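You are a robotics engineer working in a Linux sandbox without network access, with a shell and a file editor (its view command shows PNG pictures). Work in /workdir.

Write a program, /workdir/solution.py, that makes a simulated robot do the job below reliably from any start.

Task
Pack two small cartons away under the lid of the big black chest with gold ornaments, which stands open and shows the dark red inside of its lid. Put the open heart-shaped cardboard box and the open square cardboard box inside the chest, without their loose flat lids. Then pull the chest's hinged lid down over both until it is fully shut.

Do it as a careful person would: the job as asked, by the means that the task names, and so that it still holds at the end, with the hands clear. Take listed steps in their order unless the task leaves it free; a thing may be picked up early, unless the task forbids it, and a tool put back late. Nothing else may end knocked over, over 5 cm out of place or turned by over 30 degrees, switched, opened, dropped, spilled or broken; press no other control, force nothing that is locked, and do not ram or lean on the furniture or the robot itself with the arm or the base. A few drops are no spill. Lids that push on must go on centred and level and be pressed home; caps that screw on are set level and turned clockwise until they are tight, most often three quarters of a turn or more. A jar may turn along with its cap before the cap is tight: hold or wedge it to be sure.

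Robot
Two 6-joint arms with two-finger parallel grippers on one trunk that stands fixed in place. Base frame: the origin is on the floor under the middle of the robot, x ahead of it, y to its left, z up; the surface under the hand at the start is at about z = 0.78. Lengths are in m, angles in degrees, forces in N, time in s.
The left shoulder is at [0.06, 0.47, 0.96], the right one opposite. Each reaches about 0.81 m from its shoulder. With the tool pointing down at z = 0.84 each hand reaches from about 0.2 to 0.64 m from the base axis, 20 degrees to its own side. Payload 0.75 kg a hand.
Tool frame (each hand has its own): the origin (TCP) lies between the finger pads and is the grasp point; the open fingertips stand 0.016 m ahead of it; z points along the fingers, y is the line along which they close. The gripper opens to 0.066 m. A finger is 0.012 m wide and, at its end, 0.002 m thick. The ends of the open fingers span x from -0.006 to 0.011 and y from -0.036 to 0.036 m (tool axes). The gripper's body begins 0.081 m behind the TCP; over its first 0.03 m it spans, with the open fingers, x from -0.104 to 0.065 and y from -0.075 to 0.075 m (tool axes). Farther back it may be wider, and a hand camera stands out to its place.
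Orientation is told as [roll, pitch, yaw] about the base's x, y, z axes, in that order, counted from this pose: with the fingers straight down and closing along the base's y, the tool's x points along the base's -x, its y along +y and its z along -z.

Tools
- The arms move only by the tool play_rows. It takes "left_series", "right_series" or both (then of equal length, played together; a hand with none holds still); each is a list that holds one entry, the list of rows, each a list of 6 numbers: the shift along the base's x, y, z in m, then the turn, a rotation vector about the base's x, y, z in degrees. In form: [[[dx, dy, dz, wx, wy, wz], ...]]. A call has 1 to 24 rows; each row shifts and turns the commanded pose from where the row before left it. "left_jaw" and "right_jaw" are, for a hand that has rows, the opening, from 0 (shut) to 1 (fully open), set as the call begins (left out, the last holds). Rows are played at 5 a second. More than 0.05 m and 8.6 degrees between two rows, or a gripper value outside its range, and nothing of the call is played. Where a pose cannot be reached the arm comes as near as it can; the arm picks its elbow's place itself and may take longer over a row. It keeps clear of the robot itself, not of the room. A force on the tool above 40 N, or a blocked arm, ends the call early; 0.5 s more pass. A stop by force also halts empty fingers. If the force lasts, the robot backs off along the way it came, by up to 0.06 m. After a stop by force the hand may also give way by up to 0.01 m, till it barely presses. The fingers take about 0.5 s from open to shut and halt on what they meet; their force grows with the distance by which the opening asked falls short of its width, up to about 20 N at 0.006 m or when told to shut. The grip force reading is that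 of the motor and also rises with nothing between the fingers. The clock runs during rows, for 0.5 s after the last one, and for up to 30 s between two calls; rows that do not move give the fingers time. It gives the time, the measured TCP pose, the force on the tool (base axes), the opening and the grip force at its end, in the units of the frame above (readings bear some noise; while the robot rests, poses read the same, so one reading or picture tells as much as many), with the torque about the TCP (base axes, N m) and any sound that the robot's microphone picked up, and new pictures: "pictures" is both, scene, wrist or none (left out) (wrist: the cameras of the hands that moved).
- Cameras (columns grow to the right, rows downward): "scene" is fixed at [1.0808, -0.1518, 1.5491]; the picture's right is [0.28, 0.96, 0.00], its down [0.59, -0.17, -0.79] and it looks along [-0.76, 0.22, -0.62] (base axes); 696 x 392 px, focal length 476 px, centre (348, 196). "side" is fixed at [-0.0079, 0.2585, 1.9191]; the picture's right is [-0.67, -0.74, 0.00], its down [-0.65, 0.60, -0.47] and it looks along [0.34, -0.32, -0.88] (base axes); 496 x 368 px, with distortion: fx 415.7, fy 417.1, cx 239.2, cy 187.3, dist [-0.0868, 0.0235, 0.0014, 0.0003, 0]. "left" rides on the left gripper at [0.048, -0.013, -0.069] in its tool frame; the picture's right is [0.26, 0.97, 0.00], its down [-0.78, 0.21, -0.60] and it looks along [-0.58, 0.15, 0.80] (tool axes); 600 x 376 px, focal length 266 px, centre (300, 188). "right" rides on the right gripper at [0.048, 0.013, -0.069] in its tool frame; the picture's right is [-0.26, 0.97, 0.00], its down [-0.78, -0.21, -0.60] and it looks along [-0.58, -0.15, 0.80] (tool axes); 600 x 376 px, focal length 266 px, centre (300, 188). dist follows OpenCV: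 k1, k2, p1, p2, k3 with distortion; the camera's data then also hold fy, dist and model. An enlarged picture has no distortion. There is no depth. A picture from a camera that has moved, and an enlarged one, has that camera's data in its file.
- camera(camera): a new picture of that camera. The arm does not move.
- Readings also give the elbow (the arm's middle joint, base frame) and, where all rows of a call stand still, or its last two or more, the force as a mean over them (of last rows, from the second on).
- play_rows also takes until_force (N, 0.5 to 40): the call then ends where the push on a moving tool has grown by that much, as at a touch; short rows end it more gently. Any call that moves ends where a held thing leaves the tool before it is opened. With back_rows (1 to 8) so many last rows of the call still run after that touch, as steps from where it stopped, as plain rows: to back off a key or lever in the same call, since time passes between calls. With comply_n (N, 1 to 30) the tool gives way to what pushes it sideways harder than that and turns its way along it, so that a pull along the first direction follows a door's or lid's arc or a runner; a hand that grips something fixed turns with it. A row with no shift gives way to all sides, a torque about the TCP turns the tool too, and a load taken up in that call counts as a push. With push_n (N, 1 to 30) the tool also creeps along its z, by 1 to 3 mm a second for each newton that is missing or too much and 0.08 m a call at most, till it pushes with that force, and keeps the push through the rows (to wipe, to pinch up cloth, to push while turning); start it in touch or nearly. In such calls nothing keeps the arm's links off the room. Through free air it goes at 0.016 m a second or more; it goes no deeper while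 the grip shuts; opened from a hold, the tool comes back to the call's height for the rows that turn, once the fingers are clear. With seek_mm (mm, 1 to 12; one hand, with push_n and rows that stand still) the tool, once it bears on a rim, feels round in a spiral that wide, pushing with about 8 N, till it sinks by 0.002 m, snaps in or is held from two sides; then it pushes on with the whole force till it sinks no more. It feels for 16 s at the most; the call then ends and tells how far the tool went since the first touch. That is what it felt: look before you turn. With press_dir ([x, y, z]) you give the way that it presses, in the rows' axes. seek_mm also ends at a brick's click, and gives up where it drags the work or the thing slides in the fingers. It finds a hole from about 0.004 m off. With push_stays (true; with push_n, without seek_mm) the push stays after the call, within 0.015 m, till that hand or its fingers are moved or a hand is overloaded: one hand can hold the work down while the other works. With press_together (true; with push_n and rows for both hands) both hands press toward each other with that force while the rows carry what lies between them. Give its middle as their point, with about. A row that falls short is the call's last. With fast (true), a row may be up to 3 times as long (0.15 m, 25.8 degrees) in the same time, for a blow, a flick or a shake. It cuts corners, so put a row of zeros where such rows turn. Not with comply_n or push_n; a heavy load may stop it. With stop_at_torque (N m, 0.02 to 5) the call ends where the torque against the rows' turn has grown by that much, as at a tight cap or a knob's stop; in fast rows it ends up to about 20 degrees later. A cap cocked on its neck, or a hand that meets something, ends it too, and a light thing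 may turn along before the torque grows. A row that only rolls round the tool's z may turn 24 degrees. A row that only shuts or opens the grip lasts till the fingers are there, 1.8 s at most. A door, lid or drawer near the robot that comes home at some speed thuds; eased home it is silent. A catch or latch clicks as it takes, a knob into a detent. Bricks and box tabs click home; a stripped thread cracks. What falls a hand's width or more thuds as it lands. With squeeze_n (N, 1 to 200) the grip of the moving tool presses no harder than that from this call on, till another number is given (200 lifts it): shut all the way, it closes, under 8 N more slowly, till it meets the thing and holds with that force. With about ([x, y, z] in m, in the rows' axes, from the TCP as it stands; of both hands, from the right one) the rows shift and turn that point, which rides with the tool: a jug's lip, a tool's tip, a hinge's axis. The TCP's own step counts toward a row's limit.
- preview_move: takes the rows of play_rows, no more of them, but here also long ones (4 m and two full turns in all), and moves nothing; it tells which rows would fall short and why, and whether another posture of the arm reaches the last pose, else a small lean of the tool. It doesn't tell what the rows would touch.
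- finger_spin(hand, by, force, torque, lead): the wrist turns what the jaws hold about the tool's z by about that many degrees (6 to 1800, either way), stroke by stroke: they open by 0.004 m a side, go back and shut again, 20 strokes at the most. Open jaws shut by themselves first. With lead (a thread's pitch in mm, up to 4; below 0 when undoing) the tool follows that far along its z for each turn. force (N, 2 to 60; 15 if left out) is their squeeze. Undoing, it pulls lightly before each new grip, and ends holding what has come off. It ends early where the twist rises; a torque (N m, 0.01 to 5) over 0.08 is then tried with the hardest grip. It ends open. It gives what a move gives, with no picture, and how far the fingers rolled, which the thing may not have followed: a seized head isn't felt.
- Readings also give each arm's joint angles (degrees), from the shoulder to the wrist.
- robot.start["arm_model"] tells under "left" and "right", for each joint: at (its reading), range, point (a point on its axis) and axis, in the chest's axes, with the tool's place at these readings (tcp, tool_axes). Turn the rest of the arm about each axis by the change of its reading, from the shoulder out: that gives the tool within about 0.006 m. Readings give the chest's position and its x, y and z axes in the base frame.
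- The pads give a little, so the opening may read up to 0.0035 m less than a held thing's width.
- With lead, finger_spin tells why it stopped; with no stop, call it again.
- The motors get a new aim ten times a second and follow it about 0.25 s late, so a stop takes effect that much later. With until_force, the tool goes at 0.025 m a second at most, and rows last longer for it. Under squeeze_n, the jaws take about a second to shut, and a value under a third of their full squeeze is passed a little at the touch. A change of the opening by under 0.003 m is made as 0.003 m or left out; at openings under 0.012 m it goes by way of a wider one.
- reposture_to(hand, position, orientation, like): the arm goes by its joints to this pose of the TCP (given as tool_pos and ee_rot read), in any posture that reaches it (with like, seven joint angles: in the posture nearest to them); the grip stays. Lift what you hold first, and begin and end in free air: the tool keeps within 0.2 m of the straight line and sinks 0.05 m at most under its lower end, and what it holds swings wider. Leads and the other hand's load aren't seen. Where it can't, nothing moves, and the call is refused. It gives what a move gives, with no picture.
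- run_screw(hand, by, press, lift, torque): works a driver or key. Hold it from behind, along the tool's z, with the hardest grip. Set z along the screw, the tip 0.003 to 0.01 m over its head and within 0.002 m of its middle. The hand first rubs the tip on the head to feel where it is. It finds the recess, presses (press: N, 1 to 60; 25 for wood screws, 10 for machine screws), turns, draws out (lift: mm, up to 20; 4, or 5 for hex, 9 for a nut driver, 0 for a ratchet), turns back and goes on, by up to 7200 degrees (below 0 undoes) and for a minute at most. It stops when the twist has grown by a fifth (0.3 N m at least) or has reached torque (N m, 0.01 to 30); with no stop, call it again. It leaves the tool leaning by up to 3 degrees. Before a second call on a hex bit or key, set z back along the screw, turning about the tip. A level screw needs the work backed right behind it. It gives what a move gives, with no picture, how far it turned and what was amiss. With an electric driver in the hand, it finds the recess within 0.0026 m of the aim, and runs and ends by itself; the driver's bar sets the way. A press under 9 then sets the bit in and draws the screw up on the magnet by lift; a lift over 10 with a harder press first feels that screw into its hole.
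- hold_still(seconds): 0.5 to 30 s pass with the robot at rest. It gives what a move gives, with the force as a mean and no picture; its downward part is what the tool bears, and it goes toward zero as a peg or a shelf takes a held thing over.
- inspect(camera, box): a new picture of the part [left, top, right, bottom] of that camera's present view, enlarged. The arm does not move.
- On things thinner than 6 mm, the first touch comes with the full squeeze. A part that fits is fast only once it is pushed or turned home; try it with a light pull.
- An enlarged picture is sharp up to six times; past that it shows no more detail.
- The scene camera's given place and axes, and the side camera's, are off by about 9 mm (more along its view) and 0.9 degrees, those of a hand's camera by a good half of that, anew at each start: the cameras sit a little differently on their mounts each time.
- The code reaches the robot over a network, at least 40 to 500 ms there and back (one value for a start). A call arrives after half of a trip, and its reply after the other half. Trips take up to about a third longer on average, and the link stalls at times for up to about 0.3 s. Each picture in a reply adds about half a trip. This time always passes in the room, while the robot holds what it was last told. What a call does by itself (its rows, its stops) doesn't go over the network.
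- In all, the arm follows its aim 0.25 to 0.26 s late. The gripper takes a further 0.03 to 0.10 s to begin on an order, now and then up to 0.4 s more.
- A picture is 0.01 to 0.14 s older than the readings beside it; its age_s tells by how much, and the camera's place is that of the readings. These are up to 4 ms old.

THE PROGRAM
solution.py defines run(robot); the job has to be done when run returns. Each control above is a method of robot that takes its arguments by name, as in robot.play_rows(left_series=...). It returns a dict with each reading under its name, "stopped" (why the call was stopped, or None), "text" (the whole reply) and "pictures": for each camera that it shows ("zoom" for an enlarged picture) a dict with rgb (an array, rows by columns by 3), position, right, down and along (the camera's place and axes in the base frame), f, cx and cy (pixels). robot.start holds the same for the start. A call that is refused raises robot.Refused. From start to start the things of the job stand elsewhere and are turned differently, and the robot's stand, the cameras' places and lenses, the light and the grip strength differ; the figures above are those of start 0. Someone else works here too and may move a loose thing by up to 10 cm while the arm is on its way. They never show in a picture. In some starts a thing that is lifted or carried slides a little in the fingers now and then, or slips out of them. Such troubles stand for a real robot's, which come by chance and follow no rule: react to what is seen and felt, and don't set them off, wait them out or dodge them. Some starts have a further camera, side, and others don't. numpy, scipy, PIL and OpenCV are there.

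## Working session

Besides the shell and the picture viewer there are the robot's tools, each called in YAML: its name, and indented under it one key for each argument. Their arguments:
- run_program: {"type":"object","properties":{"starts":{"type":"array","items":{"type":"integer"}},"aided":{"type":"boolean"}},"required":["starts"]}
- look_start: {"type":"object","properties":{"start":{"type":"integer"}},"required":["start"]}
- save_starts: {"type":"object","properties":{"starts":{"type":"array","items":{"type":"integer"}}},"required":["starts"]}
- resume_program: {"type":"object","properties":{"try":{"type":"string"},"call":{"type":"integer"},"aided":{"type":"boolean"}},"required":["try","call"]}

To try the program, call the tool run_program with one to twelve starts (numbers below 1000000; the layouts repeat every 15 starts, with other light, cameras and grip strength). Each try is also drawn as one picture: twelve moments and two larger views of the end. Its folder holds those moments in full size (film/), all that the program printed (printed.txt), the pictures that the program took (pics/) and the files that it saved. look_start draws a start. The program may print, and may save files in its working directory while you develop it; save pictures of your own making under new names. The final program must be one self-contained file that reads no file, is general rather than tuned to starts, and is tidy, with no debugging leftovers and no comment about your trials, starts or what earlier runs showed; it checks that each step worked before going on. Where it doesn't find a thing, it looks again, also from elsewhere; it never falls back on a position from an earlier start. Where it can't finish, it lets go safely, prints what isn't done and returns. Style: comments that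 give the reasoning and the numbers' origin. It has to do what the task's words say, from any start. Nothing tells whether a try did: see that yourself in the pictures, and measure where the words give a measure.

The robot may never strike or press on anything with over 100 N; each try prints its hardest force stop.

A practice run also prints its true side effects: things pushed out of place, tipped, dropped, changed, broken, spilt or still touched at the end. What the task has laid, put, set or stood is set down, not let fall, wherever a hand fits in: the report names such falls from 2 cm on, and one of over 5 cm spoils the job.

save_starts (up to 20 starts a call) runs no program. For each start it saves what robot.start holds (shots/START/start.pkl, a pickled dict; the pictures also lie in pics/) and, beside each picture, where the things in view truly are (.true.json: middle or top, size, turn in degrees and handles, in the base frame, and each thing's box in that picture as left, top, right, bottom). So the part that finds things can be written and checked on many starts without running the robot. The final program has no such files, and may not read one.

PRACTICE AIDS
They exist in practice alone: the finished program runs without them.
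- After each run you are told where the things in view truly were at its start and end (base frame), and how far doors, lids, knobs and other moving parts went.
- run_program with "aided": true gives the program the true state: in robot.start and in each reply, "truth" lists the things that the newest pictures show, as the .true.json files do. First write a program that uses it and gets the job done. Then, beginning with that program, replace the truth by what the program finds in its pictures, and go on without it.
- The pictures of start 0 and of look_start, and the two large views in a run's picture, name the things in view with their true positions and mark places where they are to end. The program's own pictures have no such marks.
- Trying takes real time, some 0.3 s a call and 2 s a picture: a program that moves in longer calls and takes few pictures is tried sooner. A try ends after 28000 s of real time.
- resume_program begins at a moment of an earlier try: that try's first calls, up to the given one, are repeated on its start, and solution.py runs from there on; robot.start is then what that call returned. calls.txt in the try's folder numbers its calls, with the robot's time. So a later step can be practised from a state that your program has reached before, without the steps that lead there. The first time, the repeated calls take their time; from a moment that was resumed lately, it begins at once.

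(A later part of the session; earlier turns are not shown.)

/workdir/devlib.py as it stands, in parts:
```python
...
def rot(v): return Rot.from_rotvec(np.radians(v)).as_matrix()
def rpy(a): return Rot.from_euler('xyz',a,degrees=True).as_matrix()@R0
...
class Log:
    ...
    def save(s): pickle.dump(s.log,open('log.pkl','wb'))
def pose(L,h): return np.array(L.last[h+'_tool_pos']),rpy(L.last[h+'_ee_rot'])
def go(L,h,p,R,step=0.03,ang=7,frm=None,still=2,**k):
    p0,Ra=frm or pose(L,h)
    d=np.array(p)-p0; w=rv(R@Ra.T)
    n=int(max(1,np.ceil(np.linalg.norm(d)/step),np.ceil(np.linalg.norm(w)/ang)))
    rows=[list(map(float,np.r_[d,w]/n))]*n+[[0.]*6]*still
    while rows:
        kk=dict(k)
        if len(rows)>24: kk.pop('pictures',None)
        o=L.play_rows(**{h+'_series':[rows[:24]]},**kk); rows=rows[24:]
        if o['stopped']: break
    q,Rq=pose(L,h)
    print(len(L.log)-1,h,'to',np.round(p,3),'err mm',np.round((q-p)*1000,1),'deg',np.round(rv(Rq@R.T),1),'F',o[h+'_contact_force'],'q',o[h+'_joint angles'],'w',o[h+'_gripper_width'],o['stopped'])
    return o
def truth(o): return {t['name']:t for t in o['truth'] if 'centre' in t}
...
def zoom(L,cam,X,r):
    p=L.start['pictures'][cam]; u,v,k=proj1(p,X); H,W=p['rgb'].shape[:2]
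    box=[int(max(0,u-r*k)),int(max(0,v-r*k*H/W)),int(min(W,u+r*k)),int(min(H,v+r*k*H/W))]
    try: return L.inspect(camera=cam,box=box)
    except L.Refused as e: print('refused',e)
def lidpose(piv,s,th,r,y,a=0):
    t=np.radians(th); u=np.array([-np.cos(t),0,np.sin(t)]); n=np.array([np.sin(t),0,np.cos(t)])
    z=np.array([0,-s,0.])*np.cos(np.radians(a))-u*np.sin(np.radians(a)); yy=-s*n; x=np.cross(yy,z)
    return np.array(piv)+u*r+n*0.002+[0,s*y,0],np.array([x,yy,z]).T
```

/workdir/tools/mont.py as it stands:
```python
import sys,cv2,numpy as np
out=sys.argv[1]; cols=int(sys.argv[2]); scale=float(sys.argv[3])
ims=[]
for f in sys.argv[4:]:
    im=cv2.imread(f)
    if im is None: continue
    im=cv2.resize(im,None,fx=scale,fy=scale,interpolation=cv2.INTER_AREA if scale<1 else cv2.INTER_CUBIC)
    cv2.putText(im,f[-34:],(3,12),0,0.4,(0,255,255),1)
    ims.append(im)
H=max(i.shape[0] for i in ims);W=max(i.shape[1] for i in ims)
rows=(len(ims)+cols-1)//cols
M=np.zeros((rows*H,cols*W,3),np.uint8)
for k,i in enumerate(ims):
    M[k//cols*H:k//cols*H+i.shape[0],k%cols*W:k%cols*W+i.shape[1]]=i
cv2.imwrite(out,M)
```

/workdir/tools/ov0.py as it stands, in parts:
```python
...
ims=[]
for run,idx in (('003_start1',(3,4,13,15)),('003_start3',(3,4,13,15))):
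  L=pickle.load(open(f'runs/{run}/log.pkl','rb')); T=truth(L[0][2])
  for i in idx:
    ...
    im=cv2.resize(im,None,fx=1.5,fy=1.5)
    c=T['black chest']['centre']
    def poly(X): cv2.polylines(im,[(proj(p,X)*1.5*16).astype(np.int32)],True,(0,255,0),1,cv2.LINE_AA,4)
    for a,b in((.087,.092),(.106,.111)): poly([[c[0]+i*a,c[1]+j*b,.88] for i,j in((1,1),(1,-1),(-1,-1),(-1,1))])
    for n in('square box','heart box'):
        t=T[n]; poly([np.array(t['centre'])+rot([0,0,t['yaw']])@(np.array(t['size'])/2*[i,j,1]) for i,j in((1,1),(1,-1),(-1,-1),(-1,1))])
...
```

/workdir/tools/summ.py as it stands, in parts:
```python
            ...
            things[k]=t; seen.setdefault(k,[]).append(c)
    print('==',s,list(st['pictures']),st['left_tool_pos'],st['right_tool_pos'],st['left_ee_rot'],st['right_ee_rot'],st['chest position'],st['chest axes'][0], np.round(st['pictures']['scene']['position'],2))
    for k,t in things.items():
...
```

View /workdir/out/m1.png

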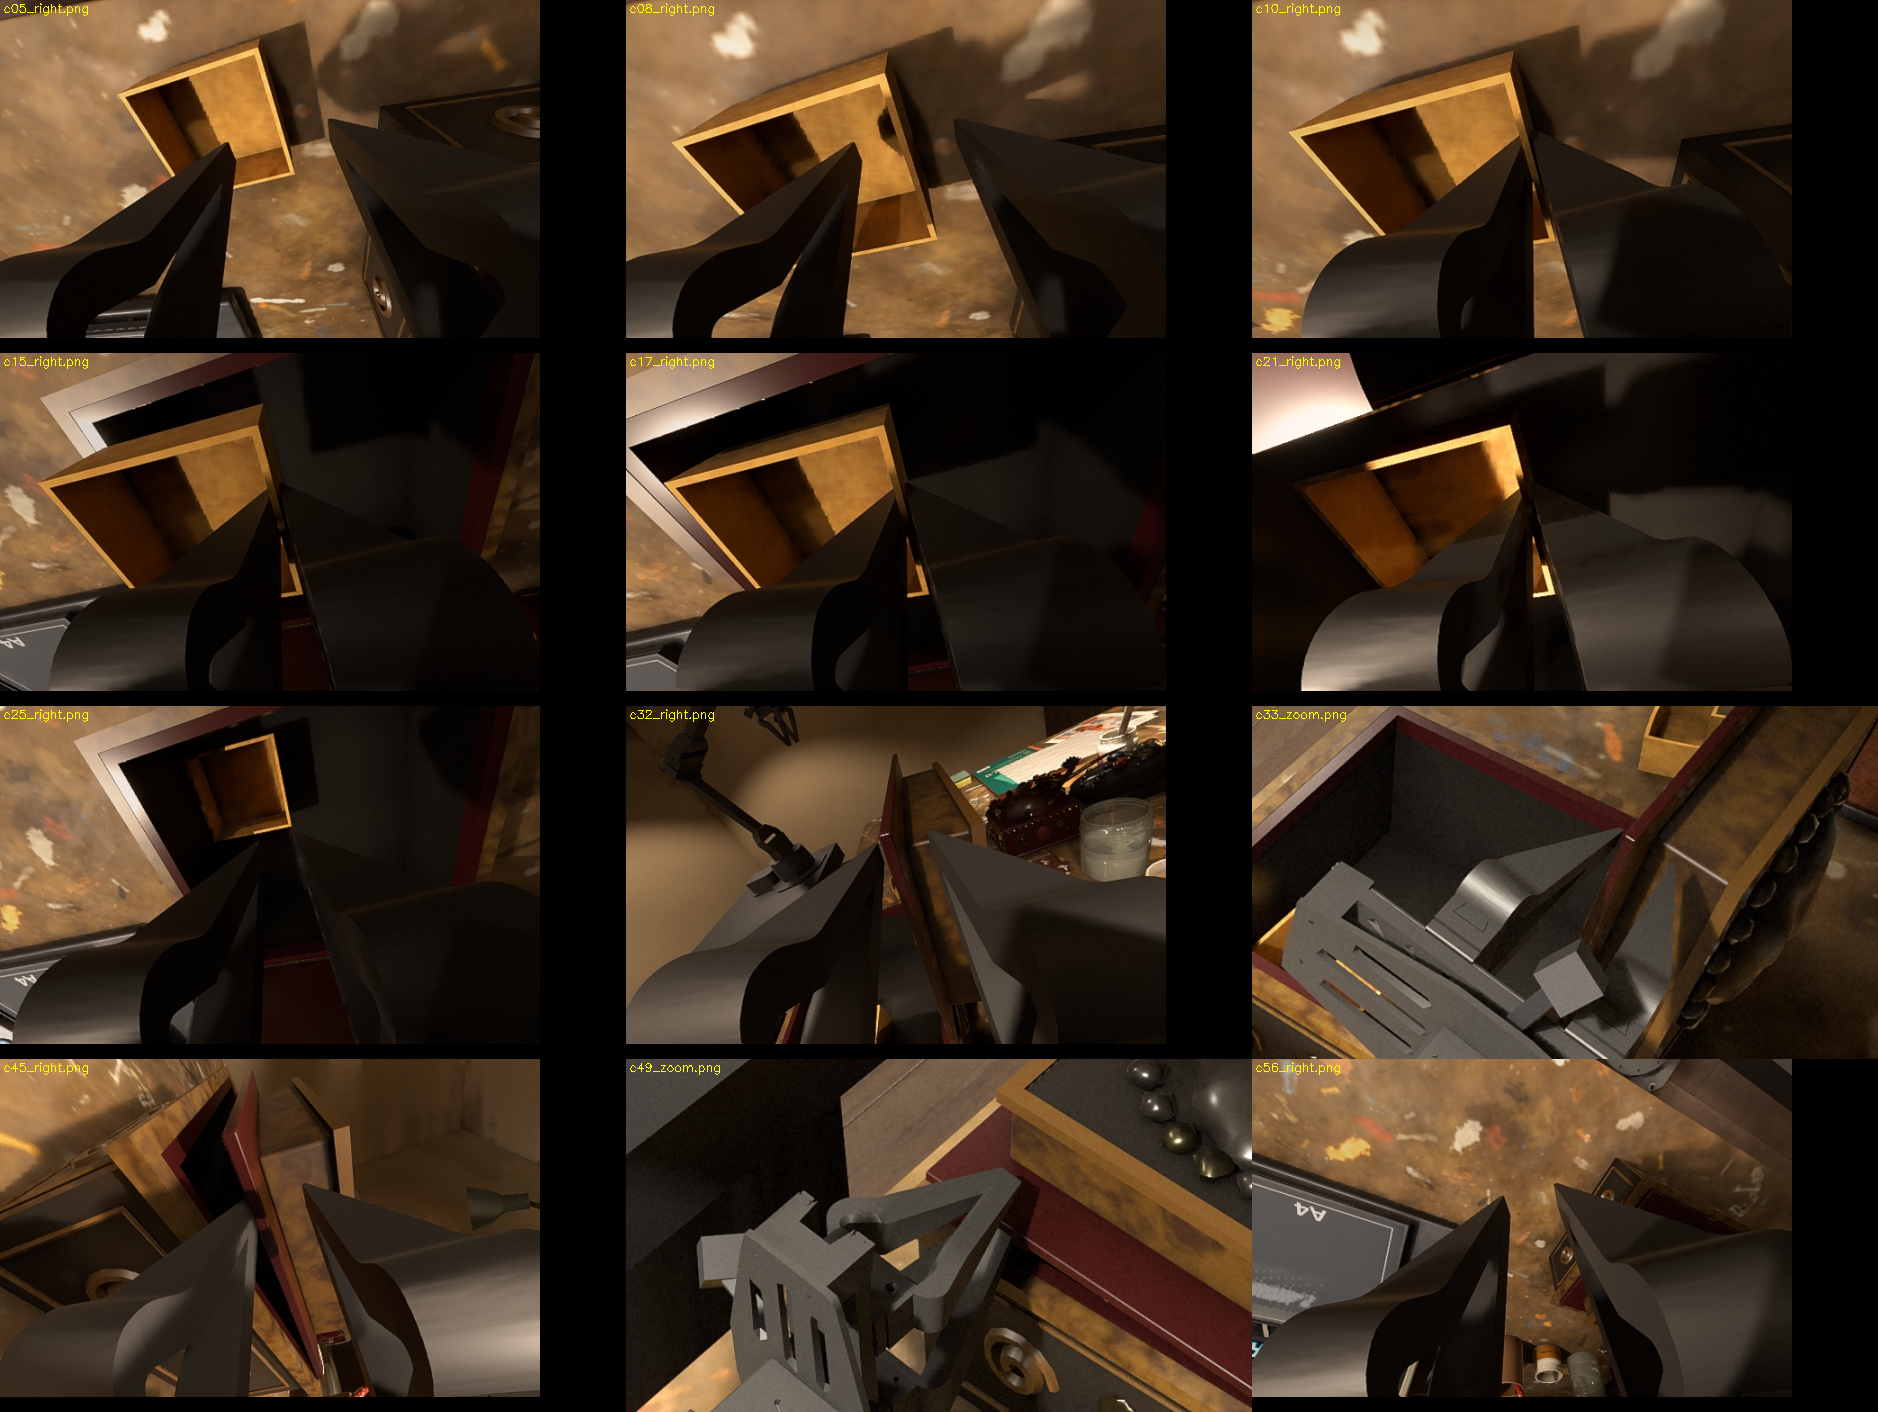

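```bash
cd /workdir; cat > vis.py <<'E'
import numpy as np, cv2
from scipy.spatial.transform import Rotation
def turn(v): return Rotation.from_rotvec(v).as_matrix()
class View:
    def __init__(s,pic):
        u,_,vt=np.linalg.svd(np.array([pic['right'],pic['down'],pic['along']]).T)
        s.R=u@vt; s.p=np.array(pic['position'],float); s.f=pic['f']; s.c=np.array([pic['cx'],pic['cy']])-0.5
        s.rgb=pic['rgb']
        s.img=cv2.GaussianBlur(np.log(pic['rgb'].astype(np.float32)+12),(0,0),0.7)
        s.free=np.ones(s.img.shape[:2],np.float32)
    def px(s,Xc): return Xc[...,:2]/np.maximum(Xc[...,2:],0.01)*s.f+s.c
def sample(img,uv):
    sh=uv.shape[:-1]; m=uv.reshape(sh[0],-1,2).astype(np.float32)
    o=cv2.remap(img,m,None,cv2.INTER_LINEAR,borderMode=cv2.BORDER_CONSTANT)
    return o.reshape(sh+img.shape[2:])
def peaks(v,a,b,r,top=6):
    """a,b pixel ends. returns normal, offsets (N,top), strength (N,top), valid"""
    t=b-a; n=np.c_[-t[:,1],t[:,0]]/(np.linalg.norm(t,axis=1)[:,None]+1e-9)
    d=np.arange(-r-2,r+3); k=(np.arange(8)+.5)/8
    uv=a[:,None,None]+k[None,None,:,None]*t[:,None,None]+d[None,:,None,None]*n[:,None,None]
    pr=sample(v.img,uv).mean(2); ok=sample(v.free,uv).min(2)>0.99
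    g=np.linalg.norm(pr[:,2:]-pr[:,:-2],axis=2)/2*(ok[:,2:]&ok[:,:-2])
    l,c,h=g[:,:-2],g[:,1:-1],g[:,2:]
    pk=(c>l)&(c>=h)&(l>0)&(h>0)
    off=d[2:-2]+np.where(pk,0.5*(h-l)/np.maximum(2*c-l-h,1e-6),0)
    st=c*pk; i=np.argsort(-st,1)[:,:top]
    return n,np.take_along_axis(off,i,1),np.take_along_axis(st,i,1),ok[:,r+2]
def chop(pts,L=0.02,closed=False,n=None):
    pts=np.array(pts,float)
    if closed: pts=np.vstack([pts,pts[:1]])
    out=[]
    for a,b in zip(pts[:-1],pts[1:]):
        m=n or max(1,int(round(np.linalg.norm(b-a)/L)))
        k=np.linspace(0.03,0.97,m+1)[:,None]; q=a+k*(b-a)
        out+=list(zip(q[:-1],q[1:]))
    return np.array(out)
def draw(v,segs_px,scale=2,gamma=0.6,col=(0,255,0),im=None):
    if im is None:
        im=(255*(v.rgb[...,::-1]/255)**gamma).astype(np.uint8); im=cv2.resize(im,None,fx=scale,fy=scale,interpolation=cv2.INTER_CUBIC)
    for a,b in segs_px:
        if np.abs(np.r_[a,b]).max()>5000: continue
        a,b=a+0.2*(b-a),a+0.8*(b-a)
        cv2.line(im,tuple((((a+.5)*scale-.5)*16).astype(int)),tuple((((b+.5)*scale-.5)*16).astype(int)),col,1,cv2.LINE_AA,4)
    return im
E
cat > tools/chestfit.py <<'E'
import sys; sys.path.insert(0,'/workdir')
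from vis import *
import pickle
from scipy.optimize import least_squares
from devlib import truth
names='gx gy gz gz2 ax ay az bx by dz px pz lu0 lu1 ly ln0 ln1 wx wy fx fy'.split()
D0=np.array([.106,.111,.099,.092,.096,.101,.1,.087,.092,.092,.098,.1,.0,.196,.101,0.,.005,.1,.105,.087,.092])
def model(D,eye,th=100):
    d=dict(zip(names,D)); S=[]; g=type('o',(),d)
    def side(x,y,z,k): # k:0 front(-x) 1 left(+y) 2 back 3 right
        c=[(-x,-y),(-x,y),(x,y),(x,-y)]
        return chop([c[k]+(z,),c[(k+1)%4]+(z,)],n=8)
    nrm=np.array([[-1,0],[0,1],[1,0],[0,-1]])
    for k in range(4):
        o=nrm[k]@eye[:2]
        if k!=2: S.append(side(g.gx,g.gy,g.gz,k))
        if k!=2: S.append(side(g.ax,g.ay,g.az,k))
        S.append(side(g.bx,g.by,g.az if o>0.09 else g.dz,k)) if abs(o-0.09)>0.02 else None
        if o>0.2 and k!=2: S+=[side(g.gx,g.gy,g.gz2,k),side(g.wx,g.wy,0,k)]
    t=np.radians(th); u=np.array([-np.cos(t),0,np.sin(t)]); n=np.array([np.sin(t),0,np.cos(t)]); P=np.array([g.px,0,g.pz])
    if (eye-P)@n<-0.03:
        f=lambda a,y,b:P+a*u+b*n+[0,y,0]
        S.append(chop([f(g.lu0,-g.ly,g.ln0),f(g.lu0,g.ly,g.ln0)],n=8))
        for y in(-1,1): 
            b=g.ln1 if y*eye[1]>0.1 else g.ln0
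            S.append(chop([f(g.lu0,y*g.ly,b),f(g.lu1,y*g.ly,b)],n=8))
        b=g.ln1 if (eye-P)@u>0.2 else g.ln0
        S.append(chop([f(g.lu1,-g.ly,b),f(g.lu1,g.ly,b)],n=8))
    return np.concatenate(S)
def box(t):
    c=np.array(t['centre']); R=turn([0,0,np.radians(t['yaw'])])
    return np.concatenate([chop([c+R@[i*a,j*a,0.0175] for i,j in((1,1),(1,-1),(-1,-1),(-1,1))],n=3,closed=True) for a in(.036,.033)])
V=[]
for run,idx in (('003_start1',(2,3,4,5,6,7,13,14,15,16,17)),('003_start3',(2,3,4,5,6,7,13,14,15,16,17))):
    L=pickle.load(open(f'runs/{run}/log.pkl','rb')); T=truth(L[0][2])
    for i in idx:
        v=View(list(L[i][2]['pictures'].values())[0]); v.T=T; v.name=(run,i); V.append(v)
        v.free[:]=(cv2.dilate((np.max([cv2.GaussianBlur(list(o[2]['pictures'].values())[0]['rgb'].astype(np.float32),(0,0),1.5)[...,0] for o in (L[2:12] if i<12 else L[13:23])],0)<75).astype(np.uint8),np.ones((7,7)))==0)
for run,idx in (('002_start9',(0,4)),('002_start13',(0,4))):
    L=pickle.load(open(f'runs/{run}/log.pkl','rb'))
    for i in idx:
        v=View(L[i]['pictures']['zoom']); v.T={t['name']:t for t in __import__('json').load(open(f'shots/{run[9:]}/pics/000_scene.true.json'))['things'] if 'centre' in t}; v.name=(run,i); V.append(v)
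def segs(v,D,x):
    c=np.array(v.T['black chest']['centre'])*[1,1,0]+[0,0,.78]
    S=np.concatenate([model(D,v.p-c)+c,box(v.T['square box'])])
    return v.px((S-v.p-x[3:])@(turn(x[:3])@v.R))
rng=np.random.default_rng(0)
def fit(v,D,x,sig,r,tol):
    P=segs(v,D,x); n,off,st,ok=peaks(v,P[:,0],P[:,1],r)
    J=np.stack([((segs(v,D,x+e*1e-5)-P).mean(1)*n).sum(1)/1e-5 for e in np.eye(6)],1)*sig
    w=st**2/(st**2+0.08**2); gd=np.arange(-r,r+.1,.5)
    tab=(w[:,:,None]*np.exp(-(gd-off[:,:,None])**2/2/tol**2)).max(1)
    H=rng.normal(size=(20000,6)); H[0]=0
    for it in range(5):
        sc=tab[np.arange(len(P)),np.clip(np.round((H@J.T+r)*2).astype(int),0,len(gd)-1)].sum(1)-0.5*(H**2).sum(1)
        b=H[np.argsort(-sc)[:40]]; H=np.vstack([b,np.repeat(b,100,0)+rng.normal(size=(4000,6))*0.3*0.6**it])
    return x+b[0]*sig
if __name__=='__main__':
  D=D0.copy()
  for v in V:
    k=1 if v.f<300 else 0.3
    v.x=fit(v,D,np.zeros(6),np.r_[[.04*k]*3,[.008]*3],40,2.0)
    v.x=fit(v,D,v.x,np.r_[[.01*k]*3,[.004]*3],10,1.2)
  for it in range(4):
    obs=[]
    for v in V:
        P=segs(v,D,v.x); n,off,st,ok=peaks(v,P[:,0],P[:,1],5)
        w=st**2/(st**2+0.08**2)*np.exp(-off**2/2/2.0**2); i=w.argmax(1); ar=np.arange(len(i))
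        obs.append((n,(P.mean(1)*n).sum(1)+off[ar,i],np.sqrt(w[ar,i])))
    for j in range(3):
        A=np.zeros((len(D)+6*len(V),)*2); B=np.zeros(len(A))
        for m,(v,(n,y,w)) in enumerate(zip(V,obs)):
            f=lambda D,x:(segs(v,D,x).mean(1)*n).sum(1)
            f0=f(D,v.x); J=np.stack([(f(D+e*1e-6,v.x)-f0)/1e-6 for e in np.eye(len(D))]+[(f(D,v.x+e*1e-6)-f0)/1e-6 for e in np.eye(6)],1)
            r=y-f0; ww=w**2/(1+r**2/0.7**2); ix=np.r_[np.arange(len(D)),len(D)+6*m+np.arange(6)]
            A[np.ix_(ix,ix)]+=J.T@(J*ww[:,None]); B[ix]+=J.T@(r*ww); v.rms=np.sqrt((ww*r**2).sum()/ww.sum()); v.n=ww.sum()
        sg=np.r_[np.full(len(D),0.003),np.tile(np.r_[[.05]*3,[.02]*3],len(V))]
        for nme in('az','px','pz'): sg[names.index(nme)]=1e-5
        cur=np.r_[D-D0,np.concatenate([v.x for v in V])]
        dx=np.linalg.solve(A+np.diag(1/sg**2),B-cur/sg**2); D=D+dx[:len(D)]
        for m,v in enumerate(V): v.x=v.x+dx[len(D)+6*m:][:6]
    print({k:float(round(x*1000,1)) for k,x in zip(names,D)})
  for v in V: print(v.name,np.round(np.degrees(v.x[:3]),1),np.round(v.x[3:]*1000,1),round(v.rms,2),int(v.n))
  ims=[draw(v,segs(v,D,v.x),1.5)[:550,:900] for v in (V[1],V[13],V[18],V[22],V[23],V[24])]
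  ims=[np.pad(i,((0,550-i.shape[0]),(0,900-i.shape[1]),(0,0))) for i in ims]
  cv2.imwrite('out/m1.png',np.vstack([np.hstack(ims[i:i+2]) for i in range(0,6,2)]))
E
time python3 tools/chestfit.py
```

```text
{'gx': 106.1, 'gy': 111.4, 'gz': 99.2, 'gz2': 91.9, 'ax': 96.9, 'ay': 101.9, 'az': 100.0, 'bx': 88.5, 'by': 93.6, 'dz': 90.3, 'px': 98.0, 'pz': 100.0, 'lu0': -1.0, 'lu1': 194.9, 'ly': 101.1, 'ln0': 0.9, 'ln1': 5.0, 'wx': 98.2, 'wy': 103.7, 'fx': 87.0, 'fy': 92.0}
{'gx': 106.1, 'gy': 111.4, 'gz': 99.5, 'gz2': 91.9, 'ax': 97.1, 'ay': 102.2, 'az': 100.0, 'bx': 89.6, 'by': 94.4, 'dz': 89.1, 'px': 98.0, 'pz': 100.0, 'lu0': -1.3, 'lu1': 194.7, 'ly': 101.1, 'ln0': 1.2, 'ln1': 5.3, 'wx': 98.3, 'wy': 103.5, 'fx': 87.0, 'fy': 92.0}
{'gx': 106.2, 'gy': 111.2, 'gz': 99.7, 'gz2': 92.1, 'ax': 97.3, 'ay': 102.2, 'az': 100.0, 'bx': 90.1, 'by': 94.8, 'dz': 88.5, 'px': 98.0, 'pz': 100.0, 'lu0': -1.3, 'lu1': 194.5, 'ly': 101.0, 'ln0': 0.9, 'ln1': 5.0, 'wx': 98.3, 'wy': 103.4, 'fx': 87.0, 'fy': 92.0}
{'gx': 106.2, 'gy': 111.2, 'gz': 99.8, 'gz2': 92.3, 'ax': 97.4, 'ay': 102.2, 'az': 100.0, 'bx': 90.1, 'by': 94.9, 'dz': 88.3, 'px': 98.0, 'pz': 100.0, 'lu0': -1.3, 'lu1': 194.5, 'ly': 101.0, 'ln0': 0.8, 'ln1': 4.9, 'wx': 98.3, 'wy': 103.3, 'fx': 87.0, 'fy': 92.0}
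('003_start1', 2) [ 1.7 -0.1  3.2] [-4.8 -4.3  0.9] 0.36 53
('003_start1', 3) [1.7 0.3 3.2] [-0.4 -3.8  1.8] 0.29 56
('003_start1', 4) [1.8 0.5 3.1] [ 1.6 -3.4  2.5] 0.23 50
('003_start1', 5) [ 0.8 -0.2  1.8] [-2.4  1.1  3.2] 0.51 16
('003_start1', 6) [0.1 0.1 2.9] [-0.2  1.5  9.9] 0.3 34
('003_start1', 7) [1.9 0.4 3. ] [ 4.  -0.5  1.3] 0.31 63
('003_start1', 13) [ 2.6 -1.1 -2.2] [-2.8  3.6  2.4] 0.35 40
('003_start1', 14) [ 2.6 -1.1 -2.5] [-1.3  3.4  3.7] 0.34 44
('003_start1', 15) [ 2.6 -0.9 -2.7] [-0.3  3.6  4.7] 0.38 34
('003_start1', 16) [-0.6  0.5 -3.1] [ 1.7 10.6  8.7] 0.51 20
('003_start1', 17) [ 2.2 -0.7 -3.1] [ 1.3 -3.8  5.4] 0.36 32
('003_start3', 2) [-0.4 -1.2 -1.2] [-4.2  2.9  0.1] 0.31 75
('003_start3', 3) [-0.5 -1.4 -1.1] [-4.4  2.5 -0.7] 0.2 73
('003_start3', 4) [-0.6 -1.1 -0.9] [-3.4  2.1  0. ] 0.15 44
('003_start3', 5) [-0.6 -1.1 -0.7] [-4.1  4.5 -1.1] 0.27 40
('003_start3', 6) [ 0.6 -1.1 -0.9] [-2.2 -2.8 -2.1] 0.34 39
('003_start3', 7) [-0.9 -1.  -0.7] [-1.1 -0.7  2.6] 0.22 75
('003_start3', 13) [ 1.6 -0.7  1.8] [2.4 4.7 7.1] 0.17 53
('003_start3', 14) [ 1.8 -0.6  1.5] [3.8 3.9 7. ] 0.13 52
('003_start3', 15) [ 2.  -0.4  1.2] [4.1 3.6 7.9] 0.15 39
('003_start3', 16) [1.4 1.2 1.1] [ 3.5  5.2 10.6] 0.39 26
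('003_start3', 17) [2.2 0.5 0.5] [ 6.7 -5.3  7.4] 0.49 38
('002_start9', 0) [-0.2  0.  -0.3] [-12.3  -4.3   2.7] 0.4 65
('002_start9', 4) [0.4 0.3 0.1] [8.4 2.4 2.9] 0.37 84
('002_start13', 0) [-0.7 -0.4 -0.8] [-15.1  -8.5 -10.8] 0.39 92
('002_start13', 4) [0.3 0.7 1. ] [ 14.7 -23.8  -7.9] 0.42 85
real	0m5.873s
user	0m7.595s
sys	0m0.339s
```

View /workdir/out/m1.png

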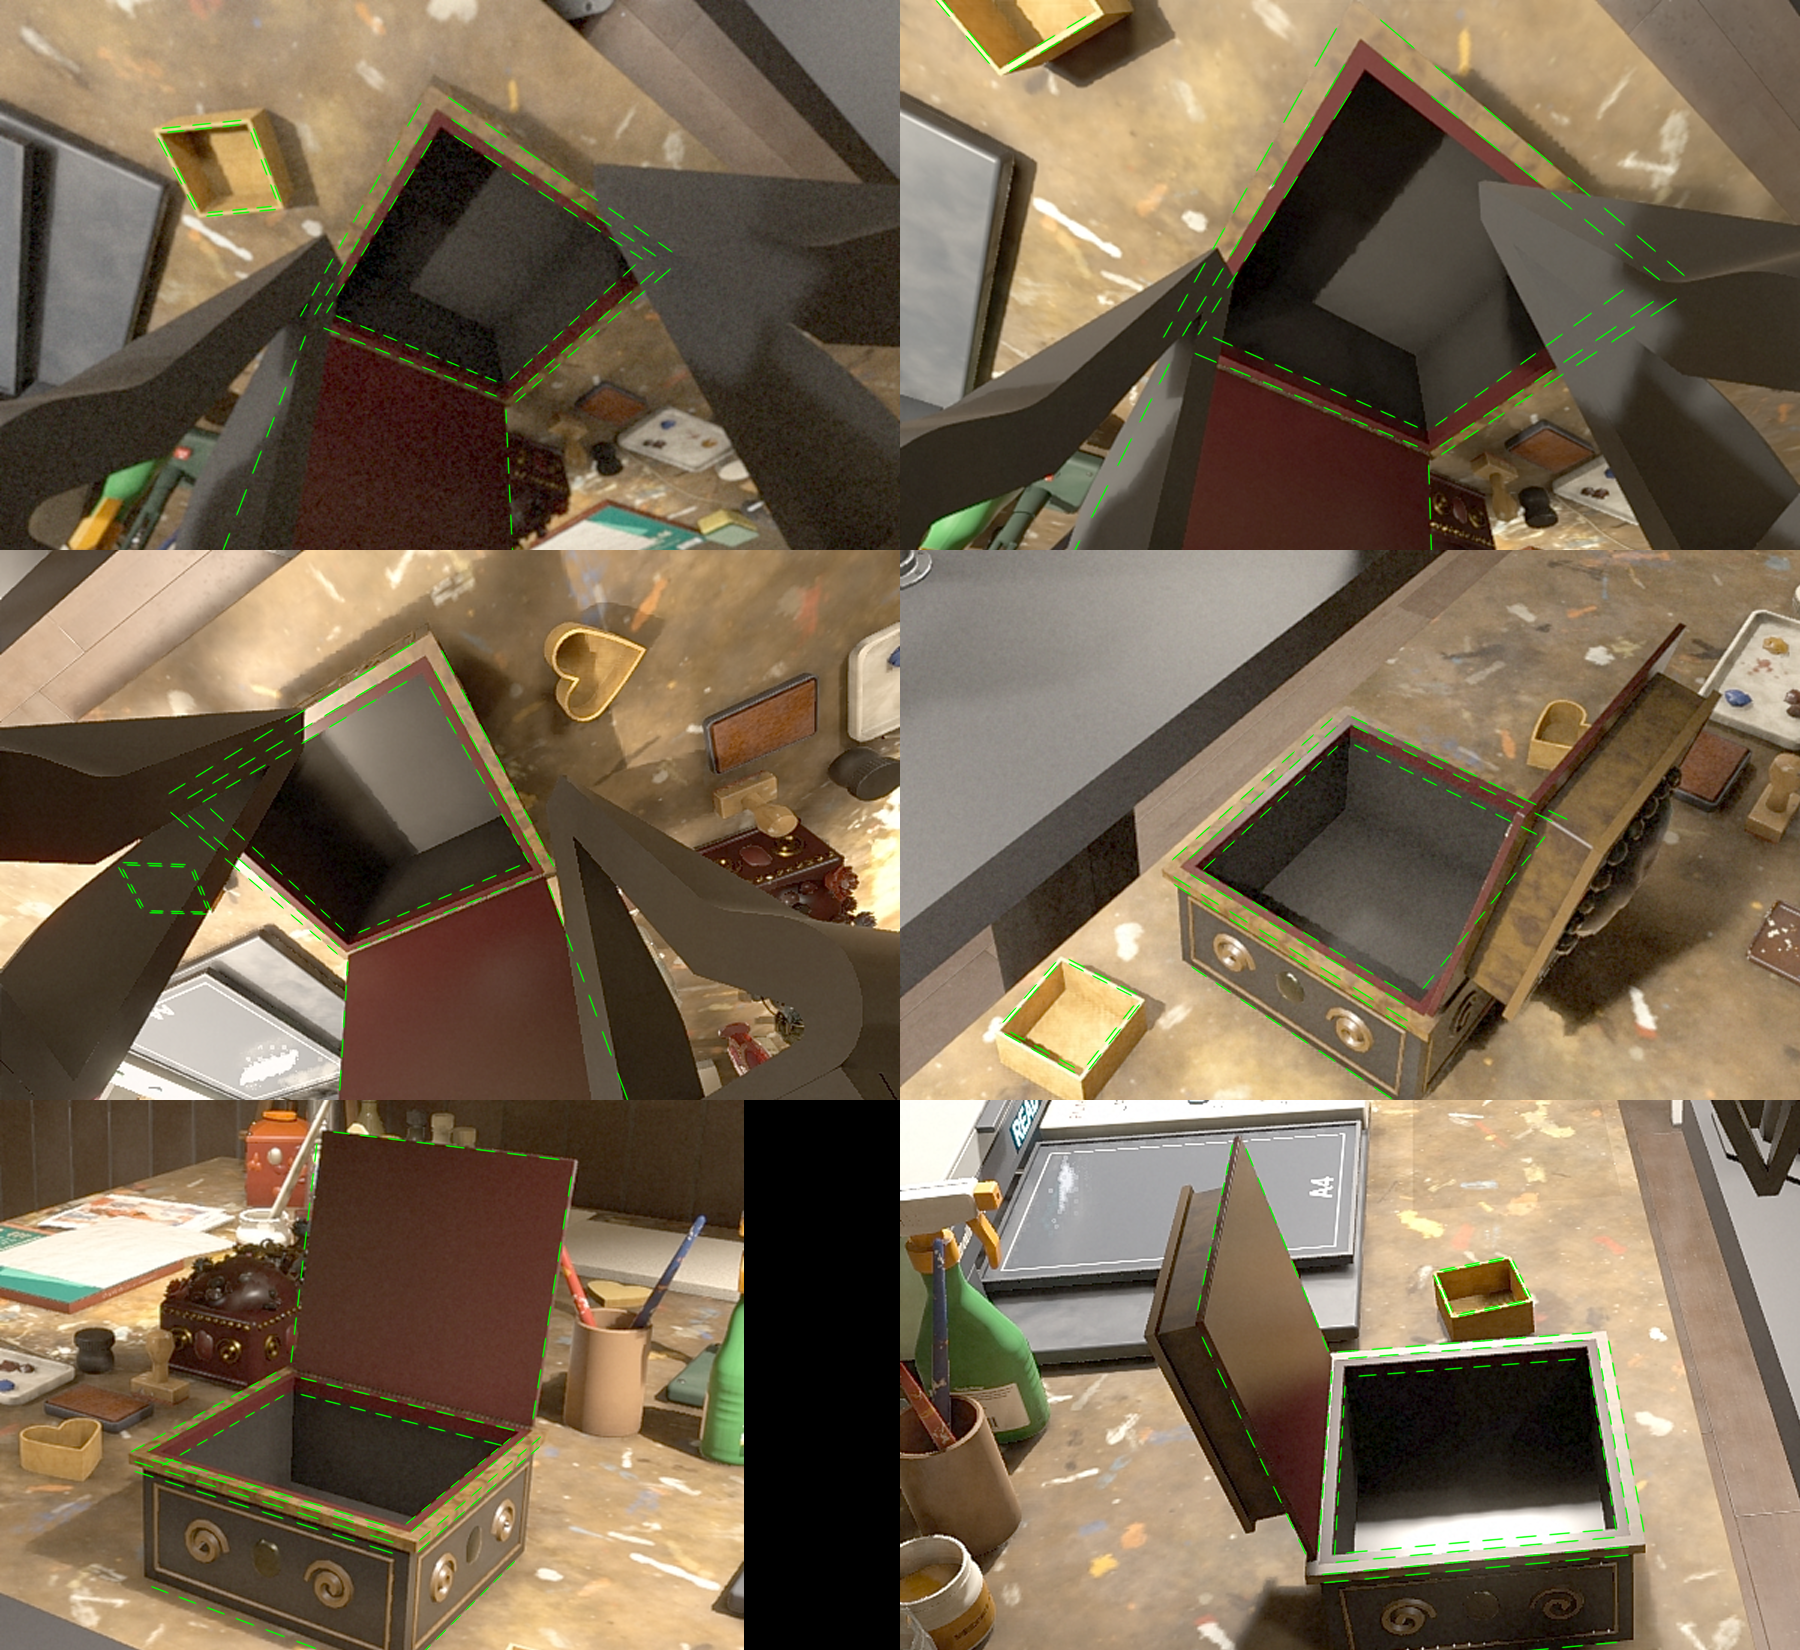

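```bash
cd /workdir; cat > solution.py <<'E'
import sys; sys.path.insert(0,'/workdir')
from devlib import *
def run(robot):
    L=Log(robot); T=truth(robot.start)
    c=np.array(T['black chest']['centre']); piv=T['black chest lid']['pivot']
    cam=robot.start['pictures']['scene']['position']
    try:
        cmd={h:pose(L,h) for h in('left','right')}
        def mv(h,p,R,**k):
            o=go(L,h,p,R,frm=cmd[h],**k); cmd[h]=(np.array(p),R); return o
        mv('left',[0.25,0.6,1.15],rpy([0,0,0]))
        p=np.array([0.40,-0.40,1.0])
        d=p+[0,0,.06]-cam; d/=np.linalg.norm(d)
        z=np.array([0,0,-1.])-d*(d@[0,0,-1.]); z/=np.linalg.norm(z)
        R=np.array([d,np.cross(z,d),z]).T
        for a,j in((0,1),(0,0),(90,0),(-90,0)):
            mv('right',p,R@rot([0,0,a]),right_jaw=j,still=6)
            zoom(L,'scene',p-z*0.06,0.17)
        mv('right',[0.3,-0.47,1.15],rpy([0,0,0]))
        b=np.array(T['heart box']['centre'])
        for dp,a in(([-0.02,0,0.1],[0,-10,0]),([0,0,0.07],[0,0,-60]),([0,0.03,0.1],[0,0,60])):
            mv('left',b+dp,rpy(a),pictures='wrist')
        mv('left',[0.3,0.47,1.15],rpy([0,0,0]))
        mv('right',*lidpose(piv,-1,80,0.17,0.2))
        mv('right',*lidpose(piv,-1,100,0.19,0.22),pictures='wrist')
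        mv('right',lidpose(piv,-1,100,0.19,0.2)[0]+[0.06,0,0],lidpose(piv,-1,100,0.19,0.2)[1],pictures='wrist')
        mv('right',*lidpose(piv,-1,80,0.17,0.22),pictures='wrist')
    finally: L.save()
E
```

```text
(no output)
```

run_program:
  starts: [3]
  aided: true

```text
start 3: the program ran to its end; ended at 60 s after 19 calls; force stops 0; side effects: none; picture: runs/007_start3/film.png
truly, at the start (base frame, m): heart box middle [0.41, 0.207, 0.794], turned 176.0 degrees; black chest top [0.42, 0.0, 0.786], turned -90.0 degrees; square box middle [0.401, -0.259, 0.797], turned -33.0 degrees; black chest lid middle [0.558, 0.0, 0.973], turned to 100.0 degrees (shut 0.0, open 100.0); black chest middle [0.42, 0.0, 0.83], turned -90.0 degrees
truly, at the end (base frame, m): heart box middle [0.41, 0.207, 0.794], turned 176.0 degrees; square box middle [0.401, -0.259, 0.797], turned -33.0 degrees; black chest lid middle [0.558, 0.0, 0.973], turned to 100.0 degrees (shut 0.0, open 100.0); plant spray bottle trigger middle [0.764, -0.18, 0.96], turned to -0.0 degrees (shut 0.0, open 20.0); black chest middle [0.42, 0.0, 0.83], turned -90.0 degrees; plant spray bottle middle [0.795, -0.18, 0.892], turned 0.0 degrees; round brush middle [0.793, -0.092, 0.889], turned -17.0 degrees; flat brush middle [0.78, -0.042, 0.89], turned -158.0 degrees; printer tray middle [0.685, -0.46, 0.811], slid to 0.0 (shut 0.0, open 0.348); brush pot middle [0.795, -0.065, 0.83], turned -90.0 degrees; palette middle [0.55, 0.495, 0.786], turned -88.0 degrees
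truly, parts that move: black chest lid turns from 0 (shut) to 100 (open) degrees: 100 at the start, 100 to 100 on the way, 100 at the end; power key slides from 0 (shut) to 2 (open) mm: -0 at the start, -0 to -0 on the way, -0 at the end; printer tray slides from 0 (shut) to 348 (open) mm: 0 at the start, 0 to 0 on the way, 0 at the end; print key slides from 0 (shut) to 2 (open) mm: -0 at the start, -0 to -0 on the way, -0 at the end; clean key slides from 0 (shut) to 2 (open) mm: -0 at the start, -0 to -0 on the way, -0 at the end; plant spray bottle trigger turns from 0 (shut) to 20 (open) degrees: -0 at the start, -0 to -0 on the way, -0 at the end; lamp arm turns from 0 (shut) to 80 (open) degrees: 0 at the start, 0 to 0 on the way, 0 at the end; printer lid turns from 0 (shut) to 105 (open) degrees: -0 at the start, -0 to -0 on the way, -0 at the end
1 left to [0.25 0.6  1.15] err mm [-4.2  1.5  2.4] deg [-1.4  0.2  0. ] F [-6.8, -7.0, -10.9] q [-36.2, -21.5, 0.0, 93.9, 1.1, 108.7, -35.9] w 0.066 None
2 right to [ 0.4 -0.4  1. ] err mm [-3.  -2.2  6.4] deg [0.8 0.1 0.9] F [0.5, 0.9, 7.0] q [0.7, -23.6, 0.0, 135.0, 36.0, 32.9, -50.5] w 0.066 None
4 right to [ 0.4 -0.4  1. ] err mm [-3.2 -3.3  5.1] deg [0.5 0.3 0.8] F [-0.6, -1.6, 4.1] q [0.6, -23.6, 0.0, 135.2, 35.7, 32.7, -50.4] w 0.0 None
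6 right to [ 0.4 -0.4  1. ] err mm [-2.6 -3.   1.5] deg [-0.1 -0.2 -0.4] F [2.5, -2.6, 0.1] q [1.9, -23.6, 0.0, 135.9, 33.7, 30.3, 42.4] w 0.0 None
9 right to [ 0.4 -0.4  1. ] err mm [-5.3 -3.3  0.9] deg [-0.4  2.1  0.4] F [-7.1, -0.3, -1.1] q [1.5, -23.2, 0.0, 134.7, 31.7, 33.5, -136.0] w 0.0 None
11 right to [ 0.3  -0.47  1.15] err mm [-3.8 -3.3  2.1] deg [ 1.  -0.1  0.5] F [-9.8, 2.3, -12.7] q [-1.6, -20.6, 0.0, 93.2, 1.0, 107.5, -1.8] w 0.0 None
12 left to [0.39  0.207 0.894] err mm [-7.1  7.5  0.8] deg [-0.3  0.4 -0.1] F [-8.5, 8.6, -0.1] q [41.3, 12.8, 0.0, 106.7, -7.5, 53.4, 45.3] w 0.066 None
13 left to [0.41  0.207 0.864] err mm [-7.2  5.4  0.7] deg [-0.3  1.3  0.2] F [-14.3, 8.4, -0.1] q [36.4, 22.9, 0.0, 96.8, 1.2, 61.2, -24.0] w 0.066 None
14 left to [0.41  0.237 0.894] err mm [-5.8  3.9 -9.2] deg [ 1.   0.8 -0.1] F [10.8, -7.3, -4.9] q [33.8, 18.8, 0.0, 99.2, -0.4, 63.4, 93.9] w 0.066 None
15 left to [0.3  0.47 1.15] err mm [-0.4  3.1 -1.6] deg [-1.   1.3  0.3] F [2.6, -0.2, -6.7] q [-1.6, -19.4, 0.0, 92.9, 1.0, 107.8, -1.0] w 0.066 None
16 right to [ 0.49  -0.2    1.048] err mm [-2.2 -3.8  3.1] deg [-0.9  0.3 -1.1] F [-1.1, -1.5, 4.7] q [8.9, 23.5, 0.0, 98.2, 94.6, 81.1, 48.3] w 0.0 None
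17 right to [ 0.553 -0.22   1.067] err mm [-4.  -2.7 -1.2] deg [-1.2  0.9 -0.8] F [-19.6, -1.2, -0.9] q [5.6, 32.2, 0.0, 79.9, 91.3, 83.6, 78.8] w 0.0 None
18 right to [ 0.613 -0.2    1.067] err mm [-3.2 -4.  -2.7] deg [-1.1  1.  -0.7] F [-26.8, -4.9, -1.5] q [6.9, 45.9, 0.0, 55.2, 90.4, 82.3, 89.8] w 0.0 None
19 right to [ 0.49  -0.22   1.048] err mm [  1.2  -1.  -14.1] deg [-1.1  2.3 -0.9] F [17.8, 3.9, -4.3] q [6.6, 25.4, 0.0, 98.5, 93.3, 83.2, 48.2] w 0.0 None
```

```bash
cd /workdir; cat > tools/grid.py <<'E'
import sys; sys.path.insert(0,'/workdir')
from vis import *
from devlib import *
L=pickle.load(open('runs/007_start3/log.pkl','rb'))
ims=[]
for i,ax in((3,1),(5,1),(7,0),(9,0)):
    v=View(L[i][2]['pictures']['zoom']); o=L[i-1][2]; p=np.array(o['right_tool_pos']); R=rpy(o['right_ee_rot'])
    a,z=np.meshgrid(np.arange(-.13,.13,.0004),np.arange(-.17,.04,.0004))
    X=p+a[...,None]*R[:,ax]+z[...,None]*R[:,2]
    im=sample(v.rgb,v.px((X-v.p)@v.R)); im=(255*(im[...,::-1]/255)**0.5).astype(np.uint8).copy()
    for k in range(-120,130,20):
        x=int((k+130)/.4); im[::4,x]=(0,255,0); cv2.putText(im,str(k),(x-10,10),0,.35,(0,0,255))
    for k in range(-160,40,20):
        y=int((k+170)/.4); im[y,::4]=(0,255,0); cv2.putText(im,str(k),(0,y),0,.35,(0,0,255))
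    ims.append(im)
cv2.imwrite('out/m1.png',np.vstack([np.hstack(ims[:2]),np.hstack(ims[2:])]))
for i in(11,12,13,16,17,18): cv2.imwrite(f'out/d{i}.png',(255*(list(L[i][2]['pictures'].values())[0]['rgb'][...,::-1]/255)**.6).astype(np.uint8))
E
python3 tools/grid.py; cd out; python3 ../tools/mont.py m2.png 3 1 d11.png d12.png d13.png d16.png d17.png d18.png
```

```text
Traceback (most recent call last):
  File "/workdir/tools/grid.py", line 7, in <module>
    v=View(L[i][2]['pictures']['zoom']); o=L[i-1][2]; p=np.array(o['right_tool_pos']); R=rpy(o['right_ee_rot'])
           ~~~~~~~~~~~~~~~~~~~^^^^^^^^
KeyError: 'zoom'
[ WARN:0@0.005] global loadsave.cpp:275 findDecoder imread_('d11.png'): can't open/read file: check file path/integrity
[ WARN:0@0.005] global loadsave.cpp:275 findDecoder imread_('d12.png'): can't open/read file: check file path/integrity
[ WARN:0@0.005] global loadsave.cpp:275 findDecoder imread_('d13.png'): can't open/read file: check file path/integrity
[ WARN:0@0.005] global loadsave.cpp:275 findDecoder imread_('d16.png'): can't open/read file: check file path/integrity
[ WARN:0@0.005] global loadsave.cpp:275 findDecoder imread_('d17.png'): can't open/read file: check file path/integrity
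[ WARN:0@0.005] global loadsave.cpp:275 findDecoder imread_('d18.png'): can't open/read file: check file path/integrity
Traceback (most recent call last):
  File "/workdir/out/../tools/mont.py", line 10, in <module>
    H=max(i.shape[0] for i in ims);W=max(i.shape[1] for i in ims)
ValueError: max() iterable argument is empty
```

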